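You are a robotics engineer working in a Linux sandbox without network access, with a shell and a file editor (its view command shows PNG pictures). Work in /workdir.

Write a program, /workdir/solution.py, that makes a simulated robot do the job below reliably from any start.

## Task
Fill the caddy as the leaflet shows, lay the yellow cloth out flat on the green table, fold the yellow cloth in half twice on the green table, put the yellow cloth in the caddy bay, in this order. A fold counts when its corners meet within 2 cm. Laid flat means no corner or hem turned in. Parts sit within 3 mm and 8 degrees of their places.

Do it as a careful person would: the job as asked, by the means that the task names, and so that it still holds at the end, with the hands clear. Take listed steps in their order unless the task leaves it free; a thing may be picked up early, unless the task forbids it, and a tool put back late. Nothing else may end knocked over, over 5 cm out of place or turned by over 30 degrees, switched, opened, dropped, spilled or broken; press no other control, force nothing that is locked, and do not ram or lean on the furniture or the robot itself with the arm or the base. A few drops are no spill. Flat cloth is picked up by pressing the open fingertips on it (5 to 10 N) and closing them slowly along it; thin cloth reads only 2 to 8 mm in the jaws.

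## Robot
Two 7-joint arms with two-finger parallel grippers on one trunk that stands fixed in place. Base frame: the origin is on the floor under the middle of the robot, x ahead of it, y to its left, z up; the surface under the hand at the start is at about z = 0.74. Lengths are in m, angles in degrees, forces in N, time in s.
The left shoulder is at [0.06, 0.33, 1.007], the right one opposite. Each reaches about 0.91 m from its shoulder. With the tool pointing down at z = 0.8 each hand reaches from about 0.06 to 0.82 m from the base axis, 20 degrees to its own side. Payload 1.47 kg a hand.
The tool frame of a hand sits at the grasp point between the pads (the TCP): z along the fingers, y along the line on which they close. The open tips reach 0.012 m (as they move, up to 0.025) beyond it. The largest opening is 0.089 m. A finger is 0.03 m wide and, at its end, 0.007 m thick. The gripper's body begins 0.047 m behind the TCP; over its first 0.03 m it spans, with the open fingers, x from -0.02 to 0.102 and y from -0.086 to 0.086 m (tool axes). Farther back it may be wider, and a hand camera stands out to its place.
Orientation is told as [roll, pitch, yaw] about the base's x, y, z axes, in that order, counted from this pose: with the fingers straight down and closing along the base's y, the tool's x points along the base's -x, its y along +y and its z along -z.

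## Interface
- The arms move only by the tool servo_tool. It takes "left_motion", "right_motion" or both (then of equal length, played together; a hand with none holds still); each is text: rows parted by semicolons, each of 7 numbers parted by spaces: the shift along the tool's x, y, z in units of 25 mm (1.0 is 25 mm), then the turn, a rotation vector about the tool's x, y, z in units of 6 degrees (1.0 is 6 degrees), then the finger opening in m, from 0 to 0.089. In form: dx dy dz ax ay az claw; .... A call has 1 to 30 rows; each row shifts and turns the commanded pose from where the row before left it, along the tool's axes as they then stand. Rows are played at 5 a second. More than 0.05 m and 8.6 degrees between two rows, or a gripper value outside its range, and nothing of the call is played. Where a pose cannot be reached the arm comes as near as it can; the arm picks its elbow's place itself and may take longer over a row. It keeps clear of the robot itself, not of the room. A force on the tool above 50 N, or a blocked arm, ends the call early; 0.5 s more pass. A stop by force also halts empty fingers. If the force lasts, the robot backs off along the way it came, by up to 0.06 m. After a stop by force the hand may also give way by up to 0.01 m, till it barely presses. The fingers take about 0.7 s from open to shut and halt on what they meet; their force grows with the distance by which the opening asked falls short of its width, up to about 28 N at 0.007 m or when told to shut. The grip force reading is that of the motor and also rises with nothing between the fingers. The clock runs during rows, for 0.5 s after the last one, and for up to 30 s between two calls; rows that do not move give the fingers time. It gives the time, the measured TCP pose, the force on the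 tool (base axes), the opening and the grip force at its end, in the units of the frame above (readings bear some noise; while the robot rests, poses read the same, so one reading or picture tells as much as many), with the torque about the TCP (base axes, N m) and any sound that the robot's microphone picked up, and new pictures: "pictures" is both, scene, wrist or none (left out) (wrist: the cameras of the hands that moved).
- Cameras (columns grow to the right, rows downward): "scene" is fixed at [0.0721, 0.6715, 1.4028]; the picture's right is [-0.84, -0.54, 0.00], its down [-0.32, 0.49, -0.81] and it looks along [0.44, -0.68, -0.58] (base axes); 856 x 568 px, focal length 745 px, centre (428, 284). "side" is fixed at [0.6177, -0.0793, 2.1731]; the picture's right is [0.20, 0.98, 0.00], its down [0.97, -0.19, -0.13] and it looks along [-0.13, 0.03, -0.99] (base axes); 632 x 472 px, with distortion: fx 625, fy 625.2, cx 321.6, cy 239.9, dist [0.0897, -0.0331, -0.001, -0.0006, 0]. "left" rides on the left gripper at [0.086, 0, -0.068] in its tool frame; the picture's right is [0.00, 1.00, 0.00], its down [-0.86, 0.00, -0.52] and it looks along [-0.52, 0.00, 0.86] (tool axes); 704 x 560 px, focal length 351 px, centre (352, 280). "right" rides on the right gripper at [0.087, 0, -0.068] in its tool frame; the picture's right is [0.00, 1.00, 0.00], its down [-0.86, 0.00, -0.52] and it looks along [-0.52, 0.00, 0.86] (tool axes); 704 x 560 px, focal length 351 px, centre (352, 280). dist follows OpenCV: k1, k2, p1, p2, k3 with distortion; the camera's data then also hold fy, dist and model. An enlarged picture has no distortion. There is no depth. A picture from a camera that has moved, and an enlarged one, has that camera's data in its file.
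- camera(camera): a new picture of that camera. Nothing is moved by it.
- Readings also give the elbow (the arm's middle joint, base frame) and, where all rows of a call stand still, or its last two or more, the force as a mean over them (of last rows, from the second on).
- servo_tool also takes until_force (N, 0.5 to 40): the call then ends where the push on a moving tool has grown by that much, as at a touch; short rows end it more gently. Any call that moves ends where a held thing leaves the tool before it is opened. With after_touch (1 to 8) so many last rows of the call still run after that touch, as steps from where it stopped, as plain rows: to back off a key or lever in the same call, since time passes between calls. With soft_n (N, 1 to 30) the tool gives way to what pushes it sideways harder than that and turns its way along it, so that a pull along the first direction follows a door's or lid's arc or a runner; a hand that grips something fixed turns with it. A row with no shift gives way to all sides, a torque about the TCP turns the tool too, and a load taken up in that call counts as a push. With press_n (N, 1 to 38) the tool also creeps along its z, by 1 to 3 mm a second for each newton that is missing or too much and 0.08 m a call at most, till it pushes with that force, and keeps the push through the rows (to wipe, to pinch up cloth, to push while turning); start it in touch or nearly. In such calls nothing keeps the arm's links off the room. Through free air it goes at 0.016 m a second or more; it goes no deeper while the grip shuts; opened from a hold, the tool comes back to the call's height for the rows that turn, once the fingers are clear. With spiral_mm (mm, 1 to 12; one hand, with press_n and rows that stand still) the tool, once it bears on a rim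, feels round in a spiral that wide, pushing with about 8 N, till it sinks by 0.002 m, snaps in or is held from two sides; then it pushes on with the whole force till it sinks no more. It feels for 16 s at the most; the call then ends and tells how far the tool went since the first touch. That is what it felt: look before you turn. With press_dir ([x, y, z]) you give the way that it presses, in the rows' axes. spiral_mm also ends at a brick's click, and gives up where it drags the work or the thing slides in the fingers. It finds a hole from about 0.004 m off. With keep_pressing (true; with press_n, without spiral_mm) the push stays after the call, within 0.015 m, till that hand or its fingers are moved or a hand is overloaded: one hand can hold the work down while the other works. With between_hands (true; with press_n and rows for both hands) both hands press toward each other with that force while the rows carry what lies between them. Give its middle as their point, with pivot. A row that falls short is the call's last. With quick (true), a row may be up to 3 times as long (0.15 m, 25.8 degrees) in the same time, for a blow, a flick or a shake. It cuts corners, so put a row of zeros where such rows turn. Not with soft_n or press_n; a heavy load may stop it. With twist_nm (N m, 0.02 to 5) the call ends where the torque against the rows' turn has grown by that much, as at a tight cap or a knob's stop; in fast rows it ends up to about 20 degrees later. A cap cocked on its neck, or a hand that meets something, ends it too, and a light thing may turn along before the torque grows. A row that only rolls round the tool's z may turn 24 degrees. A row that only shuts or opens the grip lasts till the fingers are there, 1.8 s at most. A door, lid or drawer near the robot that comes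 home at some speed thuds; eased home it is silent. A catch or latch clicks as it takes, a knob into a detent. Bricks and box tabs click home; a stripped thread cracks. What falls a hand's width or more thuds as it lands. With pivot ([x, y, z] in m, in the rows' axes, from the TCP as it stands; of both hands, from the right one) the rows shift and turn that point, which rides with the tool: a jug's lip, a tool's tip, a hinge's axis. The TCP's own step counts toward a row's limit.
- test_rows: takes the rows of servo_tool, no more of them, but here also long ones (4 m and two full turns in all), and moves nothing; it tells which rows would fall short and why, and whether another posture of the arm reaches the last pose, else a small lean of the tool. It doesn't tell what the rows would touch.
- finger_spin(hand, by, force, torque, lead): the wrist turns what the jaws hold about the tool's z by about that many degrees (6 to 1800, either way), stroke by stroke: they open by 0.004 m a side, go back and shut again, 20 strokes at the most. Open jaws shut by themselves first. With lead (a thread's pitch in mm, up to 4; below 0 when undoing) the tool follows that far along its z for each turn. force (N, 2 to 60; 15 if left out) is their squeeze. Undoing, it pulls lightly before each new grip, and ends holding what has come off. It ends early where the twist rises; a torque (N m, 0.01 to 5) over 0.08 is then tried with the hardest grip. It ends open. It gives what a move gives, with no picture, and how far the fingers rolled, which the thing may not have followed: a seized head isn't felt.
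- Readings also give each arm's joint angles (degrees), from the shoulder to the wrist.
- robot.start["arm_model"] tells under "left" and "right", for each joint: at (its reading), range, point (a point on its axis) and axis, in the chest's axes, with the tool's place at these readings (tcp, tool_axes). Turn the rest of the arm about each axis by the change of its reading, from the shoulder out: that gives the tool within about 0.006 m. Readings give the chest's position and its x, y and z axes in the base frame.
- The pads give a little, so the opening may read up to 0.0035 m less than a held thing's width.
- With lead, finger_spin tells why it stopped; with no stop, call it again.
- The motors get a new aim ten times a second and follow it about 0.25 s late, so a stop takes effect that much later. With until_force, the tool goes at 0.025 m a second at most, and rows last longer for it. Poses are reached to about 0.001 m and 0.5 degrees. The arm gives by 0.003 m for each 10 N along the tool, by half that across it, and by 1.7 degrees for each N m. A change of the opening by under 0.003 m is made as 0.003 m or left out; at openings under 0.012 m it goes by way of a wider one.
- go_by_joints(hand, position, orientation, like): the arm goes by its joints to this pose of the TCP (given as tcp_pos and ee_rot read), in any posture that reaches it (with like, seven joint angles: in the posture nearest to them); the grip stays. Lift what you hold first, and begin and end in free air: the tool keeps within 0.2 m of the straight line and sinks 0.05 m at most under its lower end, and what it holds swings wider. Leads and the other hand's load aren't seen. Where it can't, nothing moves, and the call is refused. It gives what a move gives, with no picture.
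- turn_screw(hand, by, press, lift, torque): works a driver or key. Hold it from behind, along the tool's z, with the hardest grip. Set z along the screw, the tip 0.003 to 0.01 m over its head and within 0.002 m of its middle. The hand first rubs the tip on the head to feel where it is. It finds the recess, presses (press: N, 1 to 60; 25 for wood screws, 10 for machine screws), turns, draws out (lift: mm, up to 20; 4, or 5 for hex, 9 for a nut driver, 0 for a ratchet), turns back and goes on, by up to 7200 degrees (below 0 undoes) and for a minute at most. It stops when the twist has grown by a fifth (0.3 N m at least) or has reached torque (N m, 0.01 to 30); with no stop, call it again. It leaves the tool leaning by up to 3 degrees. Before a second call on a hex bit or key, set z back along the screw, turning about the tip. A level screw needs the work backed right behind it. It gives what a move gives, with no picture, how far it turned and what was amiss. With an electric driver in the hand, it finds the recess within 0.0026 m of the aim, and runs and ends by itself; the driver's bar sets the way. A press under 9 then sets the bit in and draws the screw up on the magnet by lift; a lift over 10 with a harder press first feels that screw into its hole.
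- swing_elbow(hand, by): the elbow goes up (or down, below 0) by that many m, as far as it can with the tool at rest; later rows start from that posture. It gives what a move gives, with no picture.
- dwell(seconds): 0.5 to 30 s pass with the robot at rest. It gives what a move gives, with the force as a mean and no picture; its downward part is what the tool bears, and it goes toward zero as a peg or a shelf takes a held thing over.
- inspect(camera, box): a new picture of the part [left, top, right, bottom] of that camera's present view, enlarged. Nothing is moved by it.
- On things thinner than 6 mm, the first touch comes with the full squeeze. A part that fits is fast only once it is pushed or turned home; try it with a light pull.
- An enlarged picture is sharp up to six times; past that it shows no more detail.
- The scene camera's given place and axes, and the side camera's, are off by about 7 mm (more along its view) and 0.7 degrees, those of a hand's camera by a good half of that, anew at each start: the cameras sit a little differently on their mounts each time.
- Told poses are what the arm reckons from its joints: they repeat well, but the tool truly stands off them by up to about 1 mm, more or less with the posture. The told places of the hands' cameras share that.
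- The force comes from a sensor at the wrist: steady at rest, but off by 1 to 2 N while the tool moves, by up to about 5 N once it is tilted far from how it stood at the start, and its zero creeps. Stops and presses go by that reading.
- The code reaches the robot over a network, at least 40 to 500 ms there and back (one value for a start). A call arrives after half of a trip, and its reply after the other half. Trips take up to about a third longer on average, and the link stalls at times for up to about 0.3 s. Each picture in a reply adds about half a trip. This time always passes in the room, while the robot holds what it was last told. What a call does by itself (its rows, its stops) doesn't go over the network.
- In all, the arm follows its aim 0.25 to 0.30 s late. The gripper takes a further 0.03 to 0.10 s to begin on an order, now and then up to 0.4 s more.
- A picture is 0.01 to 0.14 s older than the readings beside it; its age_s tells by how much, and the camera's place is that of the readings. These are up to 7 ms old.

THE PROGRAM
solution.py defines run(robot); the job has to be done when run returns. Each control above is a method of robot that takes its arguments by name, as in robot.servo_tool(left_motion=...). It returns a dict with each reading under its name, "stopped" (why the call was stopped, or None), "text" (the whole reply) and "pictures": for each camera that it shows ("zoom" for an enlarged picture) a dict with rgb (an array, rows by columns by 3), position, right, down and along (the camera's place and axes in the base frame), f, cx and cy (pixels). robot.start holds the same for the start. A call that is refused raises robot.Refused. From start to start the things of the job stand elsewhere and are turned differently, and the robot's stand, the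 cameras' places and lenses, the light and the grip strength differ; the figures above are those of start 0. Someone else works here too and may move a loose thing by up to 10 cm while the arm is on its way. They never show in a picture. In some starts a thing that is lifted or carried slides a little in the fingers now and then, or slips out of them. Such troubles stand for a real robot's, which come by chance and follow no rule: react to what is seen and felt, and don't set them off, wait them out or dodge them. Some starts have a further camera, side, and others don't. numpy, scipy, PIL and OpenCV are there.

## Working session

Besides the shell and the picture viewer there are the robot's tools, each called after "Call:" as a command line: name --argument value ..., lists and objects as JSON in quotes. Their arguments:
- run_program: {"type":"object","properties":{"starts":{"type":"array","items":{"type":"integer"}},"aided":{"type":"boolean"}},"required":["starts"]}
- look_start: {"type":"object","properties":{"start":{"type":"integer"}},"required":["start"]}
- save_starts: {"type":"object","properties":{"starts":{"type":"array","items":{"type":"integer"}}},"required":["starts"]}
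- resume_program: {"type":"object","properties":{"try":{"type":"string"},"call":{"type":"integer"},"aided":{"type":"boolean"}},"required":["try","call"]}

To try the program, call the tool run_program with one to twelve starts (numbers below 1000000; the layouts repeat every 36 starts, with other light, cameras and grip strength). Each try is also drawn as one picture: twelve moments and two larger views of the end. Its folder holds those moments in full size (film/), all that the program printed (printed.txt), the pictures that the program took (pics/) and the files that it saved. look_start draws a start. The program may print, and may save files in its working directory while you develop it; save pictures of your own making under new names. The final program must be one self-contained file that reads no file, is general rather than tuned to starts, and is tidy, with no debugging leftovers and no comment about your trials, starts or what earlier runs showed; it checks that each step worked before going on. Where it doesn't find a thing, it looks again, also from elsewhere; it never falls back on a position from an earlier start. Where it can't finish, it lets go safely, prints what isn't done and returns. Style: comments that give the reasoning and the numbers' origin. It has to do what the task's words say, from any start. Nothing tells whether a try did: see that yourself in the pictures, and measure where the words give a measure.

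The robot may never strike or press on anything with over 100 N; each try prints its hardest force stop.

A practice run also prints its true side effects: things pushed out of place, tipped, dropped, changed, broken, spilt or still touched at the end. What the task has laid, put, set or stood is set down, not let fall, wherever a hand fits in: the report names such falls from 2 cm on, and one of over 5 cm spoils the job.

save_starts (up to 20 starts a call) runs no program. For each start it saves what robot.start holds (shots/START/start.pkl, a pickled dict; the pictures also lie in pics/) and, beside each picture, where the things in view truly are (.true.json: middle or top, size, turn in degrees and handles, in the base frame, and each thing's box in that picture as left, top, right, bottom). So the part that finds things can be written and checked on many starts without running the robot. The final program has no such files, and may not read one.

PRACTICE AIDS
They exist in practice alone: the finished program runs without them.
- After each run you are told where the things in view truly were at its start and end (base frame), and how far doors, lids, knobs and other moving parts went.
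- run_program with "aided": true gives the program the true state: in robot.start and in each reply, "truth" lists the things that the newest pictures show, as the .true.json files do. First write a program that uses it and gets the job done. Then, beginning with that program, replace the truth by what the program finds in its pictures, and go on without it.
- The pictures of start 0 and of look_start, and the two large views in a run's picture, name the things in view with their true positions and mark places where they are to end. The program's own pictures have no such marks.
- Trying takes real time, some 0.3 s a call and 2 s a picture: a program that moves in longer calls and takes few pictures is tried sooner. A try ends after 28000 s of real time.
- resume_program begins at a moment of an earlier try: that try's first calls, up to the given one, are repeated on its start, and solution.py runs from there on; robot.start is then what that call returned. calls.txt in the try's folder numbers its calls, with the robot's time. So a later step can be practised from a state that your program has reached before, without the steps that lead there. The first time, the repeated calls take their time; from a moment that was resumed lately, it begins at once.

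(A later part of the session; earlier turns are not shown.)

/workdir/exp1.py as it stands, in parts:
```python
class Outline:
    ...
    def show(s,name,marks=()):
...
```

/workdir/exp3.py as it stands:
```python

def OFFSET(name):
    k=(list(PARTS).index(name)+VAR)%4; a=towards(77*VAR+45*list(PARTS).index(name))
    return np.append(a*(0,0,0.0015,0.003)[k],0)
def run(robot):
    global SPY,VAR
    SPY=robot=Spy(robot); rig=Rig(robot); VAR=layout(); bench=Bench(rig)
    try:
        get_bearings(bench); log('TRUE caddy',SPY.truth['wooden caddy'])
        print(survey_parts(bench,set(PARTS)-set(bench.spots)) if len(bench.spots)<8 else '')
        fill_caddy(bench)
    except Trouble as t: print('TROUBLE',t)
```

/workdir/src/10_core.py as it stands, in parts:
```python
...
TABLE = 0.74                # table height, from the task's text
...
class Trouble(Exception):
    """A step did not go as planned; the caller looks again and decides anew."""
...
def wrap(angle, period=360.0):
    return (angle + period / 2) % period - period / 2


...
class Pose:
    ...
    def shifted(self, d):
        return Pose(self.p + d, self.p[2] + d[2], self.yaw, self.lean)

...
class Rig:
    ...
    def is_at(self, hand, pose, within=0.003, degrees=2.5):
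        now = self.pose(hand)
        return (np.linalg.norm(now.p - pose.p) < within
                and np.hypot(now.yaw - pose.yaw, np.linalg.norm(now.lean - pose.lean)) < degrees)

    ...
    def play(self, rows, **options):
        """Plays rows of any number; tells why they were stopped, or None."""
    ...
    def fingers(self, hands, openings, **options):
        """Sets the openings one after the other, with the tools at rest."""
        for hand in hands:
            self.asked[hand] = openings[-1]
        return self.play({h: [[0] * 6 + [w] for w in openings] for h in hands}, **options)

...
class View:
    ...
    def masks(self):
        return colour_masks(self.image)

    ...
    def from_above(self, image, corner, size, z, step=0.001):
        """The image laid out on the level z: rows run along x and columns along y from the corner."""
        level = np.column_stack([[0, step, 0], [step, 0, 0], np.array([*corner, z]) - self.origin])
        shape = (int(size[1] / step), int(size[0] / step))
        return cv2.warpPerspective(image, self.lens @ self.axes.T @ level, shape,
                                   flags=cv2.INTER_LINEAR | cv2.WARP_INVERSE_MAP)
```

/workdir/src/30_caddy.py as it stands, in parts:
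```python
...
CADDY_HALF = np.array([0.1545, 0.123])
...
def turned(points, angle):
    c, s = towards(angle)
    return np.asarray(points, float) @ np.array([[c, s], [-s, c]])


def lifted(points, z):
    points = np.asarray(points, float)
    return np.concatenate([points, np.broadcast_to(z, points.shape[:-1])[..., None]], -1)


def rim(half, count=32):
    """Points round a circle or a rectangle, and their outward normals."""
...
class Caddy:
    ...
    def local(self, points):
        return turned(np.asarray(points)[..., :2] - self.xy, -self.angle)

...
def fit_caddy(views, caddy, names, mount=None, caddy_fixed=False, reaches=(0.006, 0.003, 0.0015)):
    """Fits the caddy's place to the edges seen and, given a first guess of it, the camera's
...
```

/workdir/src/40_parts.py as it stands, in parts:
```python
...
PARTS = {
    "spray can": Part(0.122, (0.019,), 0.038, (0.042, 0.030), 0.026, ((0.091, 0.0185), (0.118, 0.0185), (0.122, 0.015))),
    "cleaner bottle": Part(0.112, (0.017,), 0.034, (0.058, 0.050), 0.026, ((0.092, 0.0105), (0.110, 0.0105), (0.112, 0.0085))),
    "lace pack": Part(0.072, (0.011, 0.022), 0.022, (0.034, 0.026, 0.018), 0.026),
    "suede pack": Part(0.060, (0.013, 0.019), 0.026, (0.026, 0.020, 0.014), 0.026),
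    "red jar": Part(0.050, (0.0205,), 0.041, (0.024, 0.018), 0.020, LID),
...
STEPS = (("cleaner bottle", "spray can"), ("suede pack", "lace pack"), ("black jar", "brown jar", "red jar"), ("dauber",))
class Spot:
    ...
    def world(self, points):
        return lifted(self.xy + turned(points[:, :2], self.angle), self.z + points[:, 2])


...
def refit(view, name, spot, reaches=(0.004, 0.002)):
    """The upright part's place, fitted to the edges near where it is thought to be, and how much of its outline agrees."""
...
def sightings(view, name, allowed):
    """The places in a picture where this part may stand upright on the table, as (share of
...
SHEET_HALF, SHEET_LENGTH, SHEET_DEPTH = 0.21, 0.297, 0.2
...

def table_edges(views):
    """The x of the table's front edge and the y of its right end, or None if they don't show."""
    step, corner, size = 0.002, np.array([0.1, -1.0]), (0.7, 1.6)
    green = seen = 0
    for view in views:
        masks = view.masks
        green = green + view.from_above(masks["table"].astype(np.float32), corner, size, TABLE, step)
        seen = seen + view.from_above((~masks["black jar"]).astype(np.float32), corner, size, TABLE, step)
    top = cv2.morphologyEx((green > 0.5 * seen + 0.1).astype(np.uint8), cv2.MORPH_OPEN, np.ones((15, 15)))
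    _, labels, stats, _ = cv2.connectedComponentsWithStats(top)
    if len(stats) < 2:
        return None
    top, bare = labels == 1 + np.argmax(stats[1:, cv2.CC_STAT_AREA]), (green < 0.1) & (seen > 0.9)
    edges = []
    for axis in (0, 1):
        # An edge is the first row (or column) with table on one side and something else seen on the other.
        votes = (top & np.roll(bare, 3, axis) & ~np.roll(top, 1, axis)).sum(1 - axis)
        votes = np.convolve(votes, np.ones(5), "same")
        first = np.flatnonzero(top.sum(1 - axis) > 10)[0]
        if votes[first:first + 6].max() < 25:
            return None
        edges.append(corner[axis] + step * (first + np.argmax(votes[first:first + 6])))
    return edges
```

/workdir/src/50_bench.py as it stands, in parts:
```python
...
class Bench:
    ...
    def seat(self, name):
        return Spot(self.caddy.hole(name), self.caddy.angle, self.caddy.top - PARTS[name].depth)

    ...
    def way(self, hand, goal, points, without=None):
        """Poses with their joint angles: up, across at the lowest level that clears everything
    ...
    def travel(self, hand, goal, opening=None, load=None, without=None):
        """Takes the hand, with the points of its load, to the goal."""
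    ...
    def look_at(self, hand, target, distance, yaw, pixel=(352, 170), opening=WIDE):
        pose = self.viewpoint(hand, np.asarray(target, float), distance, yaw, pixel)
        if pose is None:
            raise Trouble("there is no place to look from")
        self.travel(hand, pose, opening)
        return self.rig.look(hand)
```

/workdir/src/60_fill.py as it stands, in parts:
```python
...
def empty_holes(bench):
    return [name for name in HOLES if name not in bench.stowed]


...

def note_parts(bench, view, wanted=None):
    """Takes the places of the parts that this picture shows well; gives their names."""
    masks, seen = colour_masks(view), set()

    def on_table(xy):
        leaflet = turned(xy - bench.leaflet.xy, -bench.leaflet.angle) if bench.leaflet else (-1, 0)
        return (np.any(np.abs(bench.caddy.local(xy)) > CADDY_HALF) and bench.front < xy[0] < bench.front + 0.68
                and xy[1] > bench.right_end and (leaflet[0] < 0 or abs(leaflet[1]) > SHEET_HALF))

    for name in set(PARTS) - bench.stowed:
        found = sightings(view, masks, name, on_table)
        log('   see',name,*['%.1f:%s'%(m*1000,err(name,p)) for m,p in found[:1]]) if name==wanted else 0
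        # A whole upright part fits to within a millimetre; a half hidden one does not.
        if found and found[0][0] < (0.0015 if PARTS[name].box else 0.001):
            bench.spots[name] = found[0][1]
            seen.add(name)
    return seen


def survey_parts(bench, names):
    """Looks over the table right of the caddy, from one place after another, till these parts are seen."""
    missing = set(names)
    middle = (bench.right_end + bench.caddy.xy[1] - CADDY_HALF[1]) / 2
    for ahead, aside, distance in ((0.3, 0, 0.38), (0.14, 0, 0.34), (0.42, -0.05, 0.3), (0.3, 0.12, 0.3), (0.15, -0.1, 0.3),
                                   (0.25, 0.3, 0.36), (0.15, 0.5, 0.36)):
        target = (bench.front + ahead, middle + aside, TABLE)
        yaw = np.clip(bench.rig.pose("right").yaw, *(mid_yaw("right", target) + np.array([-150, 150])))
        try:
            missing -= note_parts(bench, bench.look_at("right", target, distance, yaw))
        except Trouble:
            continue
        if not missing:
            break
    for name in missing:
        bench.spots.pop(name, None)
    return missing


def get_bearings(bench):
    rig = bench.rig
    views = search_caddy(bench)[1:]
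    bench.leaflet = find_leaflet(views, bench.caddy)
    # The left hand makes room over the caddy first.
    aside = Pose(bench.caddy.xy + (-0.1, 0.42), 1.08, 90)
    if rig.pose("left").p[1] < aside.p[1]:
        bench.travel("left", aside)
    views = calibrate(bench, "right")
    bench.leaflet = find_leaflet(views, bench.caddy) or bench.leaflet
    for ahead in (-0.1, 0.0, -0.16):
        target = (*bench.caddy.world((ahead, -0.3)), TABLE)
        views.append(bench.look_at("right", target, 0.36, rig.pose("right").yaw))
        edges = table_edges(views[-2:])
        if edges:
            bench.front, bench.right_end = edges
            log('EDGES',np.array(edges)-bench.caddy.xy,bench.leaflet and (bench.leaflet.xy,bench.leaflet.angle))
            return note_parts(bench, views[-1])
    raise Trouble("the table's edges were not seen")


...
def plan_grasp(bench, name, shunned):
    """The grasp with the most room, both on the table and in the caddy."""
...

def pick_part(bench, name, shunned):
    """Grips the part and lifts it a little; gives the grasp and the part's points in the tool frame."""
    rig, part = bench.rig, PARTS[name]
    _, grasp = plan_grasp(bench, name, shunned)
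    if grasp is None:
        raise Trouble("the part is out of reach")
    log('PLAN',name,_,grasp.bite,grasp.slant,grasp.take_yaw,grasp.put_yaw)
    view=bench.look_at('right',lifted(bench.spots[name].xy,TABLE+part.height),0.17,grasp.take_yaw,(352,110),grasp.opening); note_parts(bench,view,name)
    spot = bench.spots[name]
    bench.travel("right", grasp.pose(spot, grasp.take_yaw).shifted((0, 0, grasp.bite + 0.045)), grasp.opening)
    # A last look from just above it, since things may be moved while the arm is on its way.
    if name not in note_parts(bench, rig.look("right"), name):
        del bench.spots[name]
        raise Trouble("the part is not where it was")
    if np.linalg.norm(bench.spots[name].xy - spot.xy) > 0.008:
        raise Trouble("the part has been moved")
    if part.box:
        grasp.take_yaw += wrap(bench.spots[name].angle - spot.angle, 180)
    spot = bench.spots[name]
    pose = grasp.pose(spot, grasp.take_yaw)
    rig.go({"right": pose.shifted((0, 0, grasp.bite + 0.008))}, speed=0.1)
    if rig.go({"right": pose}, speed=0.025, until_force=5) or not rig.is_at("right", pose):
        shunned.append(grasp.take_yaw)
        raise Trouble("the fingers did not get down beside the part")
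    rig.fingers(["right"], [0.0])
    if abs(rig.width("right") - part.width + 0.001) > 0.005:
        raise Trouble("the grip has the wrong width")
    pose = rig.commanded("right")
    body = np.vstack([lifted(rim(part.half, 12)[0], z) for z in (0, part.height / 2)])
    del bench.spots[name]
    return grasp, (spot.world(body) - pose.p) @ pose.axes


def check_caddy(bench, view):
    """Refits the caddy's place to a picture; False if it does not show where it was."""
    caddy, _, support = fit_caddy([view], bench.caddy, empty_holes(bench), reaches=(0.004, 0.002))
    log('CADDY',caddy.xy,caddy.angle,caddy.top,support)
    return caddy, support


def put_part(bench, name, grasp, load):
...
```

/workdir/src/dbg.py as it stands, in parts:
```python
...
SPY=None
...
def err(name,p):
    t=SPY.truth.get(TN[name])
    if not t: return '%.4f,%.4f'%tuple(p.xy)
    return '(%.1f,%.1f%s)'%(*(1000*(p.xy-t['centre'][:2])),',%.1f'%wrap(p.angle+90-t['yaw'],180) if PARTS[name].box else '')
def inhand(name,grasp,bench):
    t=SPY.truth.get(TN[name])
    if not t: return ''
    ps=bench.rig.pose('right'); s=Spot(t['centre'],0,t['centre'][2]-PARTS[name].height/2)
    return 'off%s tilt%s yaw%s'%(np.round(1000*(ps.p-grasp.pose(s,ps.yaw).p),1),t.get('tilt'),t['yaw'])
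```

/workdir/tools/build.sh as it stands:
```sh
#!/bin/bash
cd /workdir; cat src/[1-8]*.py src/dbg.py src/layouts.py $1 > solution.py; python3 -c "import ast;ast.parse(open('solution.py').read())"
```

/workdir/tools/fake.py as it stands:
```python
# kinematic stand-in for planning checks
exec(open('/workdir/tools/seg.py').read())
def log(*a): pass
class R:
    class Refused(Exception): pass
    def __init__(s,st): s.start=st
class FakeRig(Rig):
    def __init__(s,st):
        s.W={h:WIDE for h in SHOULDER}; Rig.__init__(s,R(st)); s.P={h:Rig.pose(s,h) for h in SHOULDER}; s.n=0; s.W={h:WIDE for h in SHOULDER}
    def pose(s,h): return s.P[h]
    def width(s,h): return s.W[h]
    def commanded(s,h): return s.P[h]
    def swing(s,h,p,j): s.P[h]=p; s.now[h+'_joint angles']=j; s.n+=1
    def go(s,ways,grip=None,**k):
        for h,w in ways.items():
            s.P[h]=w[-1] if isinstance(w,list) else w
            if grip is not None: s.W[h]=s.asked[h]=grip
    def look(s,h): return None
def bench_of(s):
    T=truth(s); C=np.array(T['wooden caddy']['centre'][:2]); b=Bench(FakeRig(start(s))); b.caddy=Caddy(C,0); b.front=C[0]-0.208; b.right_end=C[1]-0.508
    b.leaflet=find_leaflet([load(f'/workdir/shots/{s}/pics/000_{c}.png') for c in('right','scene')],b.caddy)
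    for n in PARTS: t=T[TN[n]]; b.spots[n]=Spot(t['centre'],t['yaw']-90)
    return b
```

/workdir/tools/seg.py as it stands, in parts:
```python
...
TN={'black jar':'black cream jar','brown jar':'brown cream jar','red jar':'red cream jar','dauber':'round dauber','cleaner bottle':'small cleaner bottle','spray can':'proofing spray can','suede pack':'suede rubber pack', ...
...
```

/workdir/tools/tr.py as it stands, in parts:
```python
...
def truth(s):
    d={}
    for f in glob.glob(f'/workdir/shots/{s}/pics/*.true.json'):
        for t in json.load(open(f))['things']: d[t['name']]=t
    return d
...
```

View /workdir/v/a.png

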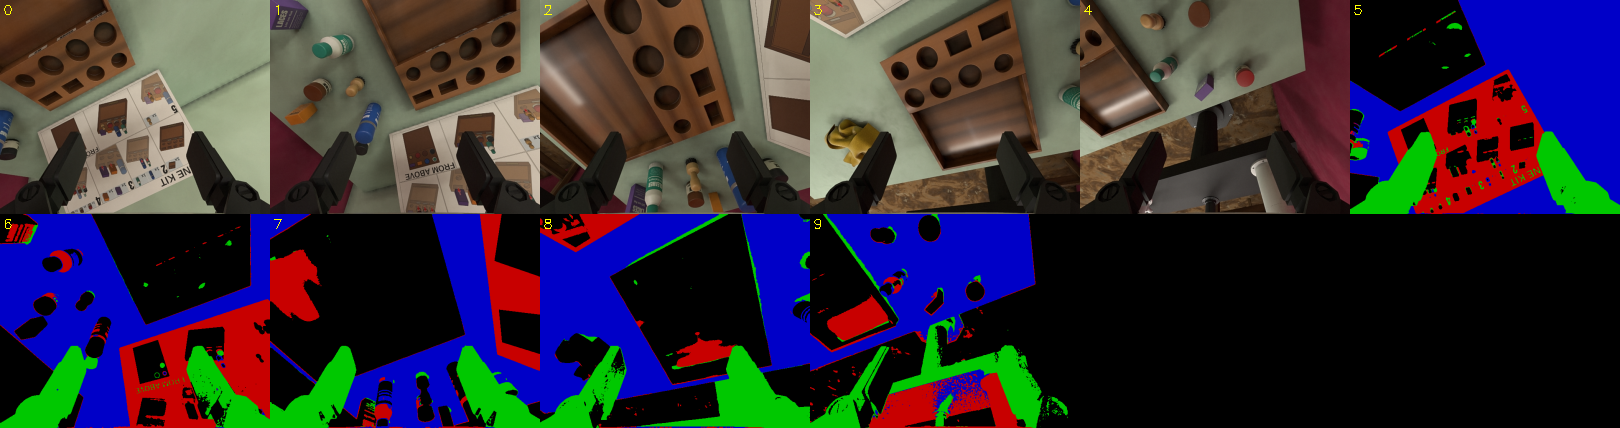

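```bash
cd /workdir; python3 - <<'E'
s=open('src/40_parts.py').read()
a=s.index("def table_edges")
s=s[:a]+'''def table_edges(view, caddy):
    """The x of the table's front edge and the y of its right end, or None if they don't show."""
    step, corner, size = 0.002, caddy.xy - (0.5, 0.9), (0.8, 0.9 - CADDY_HALF[1])
    green, seen = (view.from_above(mask.astype(np.float32), corner, size, TABLE, step)
                   for mask in (view.masks["table"], np.ones(view.rgb.shape[:2])))
    _, labels, stats, _ = cv2.connectedComponentsWithStats(cv2.morphologyEx(np.uint8(green > 0.5), cv2.MORPH_OPEN, np.ones((15, 15))))
    if len(stats) < 2:
        return None
    top, bare = labels == 1 + np.argmax(stats[1:, cv2.CC_STAT_AREA]), (green < 0.1) & (seen > 0.9)
    edges = []
    for axis in (0, 1):
        # An edge is the first row (or column) with table on one side and something else seen on the other.
        votes = (top & np.roll(bare, 3, axis) & ~np.roll(top, 1, axis)).sum(1 - axis)
        votes = np.convolve(votes, np.ones(5), "same")
        first = np.flatnonzero(top.sum(1 - axis) > 10)[0]
        if votes[first:first + 6].max() < 35:
            return None
        edges.append(corner[axis] + step * (first + np.argmax(votes[first:first + 6])))
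    return edges
'''
open('src/40_parts.py','w').write(s)

s=open('src/60_fill.py').read()
a=s.index("def note_parts"); b=s.index("def survey_parts")
s=s[:a]+'''def on_table(bench, xy):
    """Whether a part could stand here: on the table, and neither in the caddy nor on the leaflet."""
    leaflet = turned(xy - bench.leaflet.xy, -bench.leaflet.angle) if bench.leaflet else (-1, 0)
    return (np.any(np.abs(bench.caddy.local(xy)) > CADDY_HALF) and bench.front < xy[0] < bench.front + 0.68
            and bench.right_end < xy[1] < bench.caddy.xy[1] + 0.3 and (leaflet[0] < 0 or abs(leaflet[1]) > SHEET_HALF))


def note_parts(bench, view, wanted=None):
    """Takes the places of the parts that this picture shows well; gives their names."""
    seen = set()
    for name in set(PARTS) - bench.stowed:
        # Of a whole part's outline 0.8 or more agrees; of other things of its colour up to 0.6.
        found = sightings(view, name, lambda xy: on_table(bench, xy))
        if name in bench.spots:
            found.append(refit(view, name, bench.spots[name]))
        share, spot = max(found, key=lambda f: f[0], default=(0, None))
        log('   see',name,'%.2f'%share,spot and err(name,spot)) if name==wanted else 0
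        if share > 0.7:
            if name in bench.spots: log('   MOVED',name,spot.xy-bench.spots[name].xy,err(name,spot)) if np.linalg.norm(spot.xy-bench.spots[name].xy)>0.008 else 0
            bench.spots[name] = spot
            seen.add(name)
    return seen


'''+s[b:]
s=s.replace("edges = table_edges(views[-2:])","edges = table_edges(views[-1], bench.caddy)")
a=s.index("def pick_part")
s=s[:a]+'''def pick_part(bench, name, shunned):
    """Grips the part where it stands; gives the grasp."""
    rig, part, planned = bench.rig, PARTS[name], bench.spots[name]
    _, grasp = plan_grasp(bench, name, shunned)
    if grasp is None:
        raise Trouble("the part is out of reach")
    log('PLAN',name,_,grasp.bite,grasp.slant,grasp.take_yaw,grasp.put_yaw)
    # Seen from straight above, an error in height does not turn into one in place.
    view = bench.look_at("right", lifted(planned.xy, TABLE + part.height), 0.17, grasp.take_yaw, (352, 110), grasp.opening)
    if name not in note_parts(bench, view, name):
        del bench.spots[name]
        raise Trouble("the part is not where it was")
    spot = bench.spots[name]
    if np.linalg.norm(spot.xy - planned.xy) > 0.008:
        raise Trouble("the part has been moved")
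    if part.box:
        turn = wrap(spot.angle - planned.angle, 180)
        if abs(turn) > 8:
            raise Trouble("the part has been turned")
        grasp.take_yaw += turn
    pose = grasp.pose(spot, grasp.take_yaw)
    bench.travel("right", pose.shifted((0, 0, grasp.bite + 0.02)), grasp.opening)
    # A last look from just above it, since things may be moved while the arm is on its way.
    share, seen = refit(rig.look("right"), name, spot)
    log('   hover',name,'%.2f'%share,err(name,seen))
    if share < 0.4 or np.linalg.norm(seen.xy - spot.xy) > 0.004:
        raise Trouble("the part has been moved")
    if rig.go({"right": pose}, speed=0.025, until_force=4) or not rig.is_at("right", pose):
        shunned.append(grasp.take_yaw)
        raise Trouble("the fingers did not get down beside the part")
    rig.fingers(["right"], [0.0])
    share, seen = refit(rig.look("right"), name, spot)
    log('   grip',name,'%.2f'%share,err(name,seen),inhand(name,grasp,bench))
    if abs(rig.width("right") - part.width + 0.001) > 0.005:
        raise Trouble("the grip has the wrong width")
    return grasp


def check_caddy(bench, view):
    """Refits the caddy's place to a picture; False if it does not show where it was."""
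    caddy, _, support = fit_caddy([view], bench.caddy, empty_holes(bench), reaches=(0.004, 0.002))
    log('   CADDY',1000*(caddy.xy-SPY.truth['wooden caddy']['centre'][:2]),'held',1000*(bench.caddy.xy-SPY.truth['wooden caddy']['centre'][:2]),'%.1f %.1f'%(caddy.angle,SPY.truth['wooden caddy']['yaw']+90),support)
    return caddy, support


def put_part(bench, name, grasp):
    """Carries the held part to its hole, lowers it in and lets go."""
    rig, part = bench.rig, PARTS[name]
    pose, spot = rig.commanded("right"), bench.spots.pop(name)
    load = (spot.world(np.vstack([lifted(rim(part.half, 12)[0], z) for z in (0, part.height / 2)])) - pose.p) @ pose.axes
    seated = grasp.pose(bench.seat(name), grasp.put_yaw)
    bench.travel("right", seated.shifted((0, 0, part.depth + 0.02)), load=load)
    view=rig.look("right"); log('   INHAND',name,inhand(name,grasp,bench),rig.width('right')); check_caddy(bench, view)
    if rig.width('right')<part.width-0.006: raise Trouble('LOST')
    rig.go({"right": [seated.shifted((0, 0, part.depth + 0.012)), seated.shifted((0, 0, -0.002))]}, speed=0.02, until_force=4)
    short = rig.pose("right").p[2] - seated.p[2]
    rig.look('right'); log('   PUT',name,'short',short,rig.now['right_torque'],inhand(name,grasp,bench))
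    if short > part.depth - 0.006:
        down = rig.pose("right").axes.T @ (0, 0, -1)
        rig.play({"right": [[0] * 7] * 3}, press_n=6, spiral_mm=4, press_dir=[float(v) for v in down])
        short = rig.pose("right").p[2] - seated.p[2]; text=rig.now['text']; rig.look('right')
        log('   SPIRAL',name,'short',short,rig.pose('right').p-seated.p,inhand(name,grasp,bench),text.split('\\n')[:2])
        if short > part.depth - 0.006:
            rig.go({"right": rig.pose("right").shifted((0, 0, 0.02))})
            back = grasp.pose(spot, grasp.take_yaw)
            bench.travel("right", back.shifted((0, 0, 0.025)), load=load)
            rig.go({"right": back.shifted((0, 0, -0.002))}, speed=0.02, until_force=3)
            bench.spots[name] = spot
            raise Trouble("the part did not go in")
    rig.fingers(["right"], [part.width + 0.008] * 2)
    bench.stowed.add(name)
    rig.go({"right": rig.commanded("right").shifted((0, 0, grasp.bite + 0.03))}, speed=0.12)
    share,seen=refit(rig.look('right'),name,bench.seat(name)); log('DONE',name,'%.2f'%share,err(name,seen),err(name,bench.seat(name)),SPY.truth[TN[name]]['foot_top_z'],SPY.truth[TN[name]]['tilt'])


def fill_caddy(bench):
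    for step in STEPS:
        for name in step:
            shunned = []
            for attempt in range(4):
                try:
                    if name not in bench.spots and survey_parts(bench, [name]):
                        log('TROUBLE',name,'not found',SPY.truth.get(TN[name])); print(name,'not found')
                        break
                    put_part(bench, name, pick_part(bench, name, shunned))
                    break
                except Trouble as trouble:
                    log('TROUBLE',name,str(trouble),SPY.truth.get(TN[name])); print(name,trouble)
                    bench.rig.fingers(["right"], [PARTS[name].width + 0.012] * 2)
                    bench.rig.go({"right": bench.rig.pose("right").shifted((0, 0, 0.05))})
'''
open('src/60_fill.py','w').write(s)
s=open('exp3.py').read()
s=s[s.index('def run'):]
open('exp3.py','w').write('\n'+s)
E
tools/build.sh exp3.py; sed -i 's/^def log/def err(*a): pass\ndef log/' tools/fake.py; cat /tmp/c.py
```

```text
exec(open('/workdir/tools/fake.py').read())
for s in range(36):
    b=bench_of(s); rig=b.rig
    o=[];t0=time.time()
    try:
        middle=mid_yaw('right', block_middle(b)); side=np.sign(rig.pose('right').yaw - mid_yaw('right', rig.pose('right').p))
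        for turn, distance, column in ((130, 0.32, 200), (130, 0.32, 500), (40, 0.2, 352), (-50, 0.26, 352)): b.look_at('right', block_middle(b), distance, middle + side * turn, (column, 180))
    except Trouble as t: o.append('CAL '+str(t))
    for n in sum(STEPS,()):
        sc,g=plan_grasp(b,n,[]); sp=b.spots[n]
        if g is None: o.append(n+' NONE'); continue
        p1,p2=g.pose(sp,g.take_yaw),g.pose(b.seat(n),g.put_yaw)
        c1=b.clearance(p1.world(hand_points(g.opening)),n); c2=b.clearance(p2.world(hand_points(g.opening)),n)
        if c1<0.006 or c2<0.004 or abs(g.slant)>10 or g.bite!=PARTS[n].bites[0]: o.append('%s(%d,%d c%.0f/%.0f)'%(n[:3],g.slant,g.bite*1000,c1*1000,c2*1000))
        try:
            rig.n=0
            b.travel('right',p1.shifted((0,0,g.bite+0.045)),g.opening); rig.go({'right':p1},grip=g.part.width); del b.spots[n]
            body = np.vstack([lifted(rim(g.part.half, 12)[0], z) for z in (0, g.part.height / 2)])
            b.travel('right',p2.shifted((0,0,g.part.depth+0.02)),load=(sp.world(body)-p1.p)@p1.axes); rig.go({'right':p2.shifted((0,0,g.bite+0.03))})
            if rig.n>2: o.append('%s:n%d'%(n[:3],rig.n))
        except Trouble as t: o.append(n+' '+str(t))
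        b.spots.pop(n,None); b.stowed.add(n)
    print(s,'%.1fs'%(time.time()-t0),*o)
```

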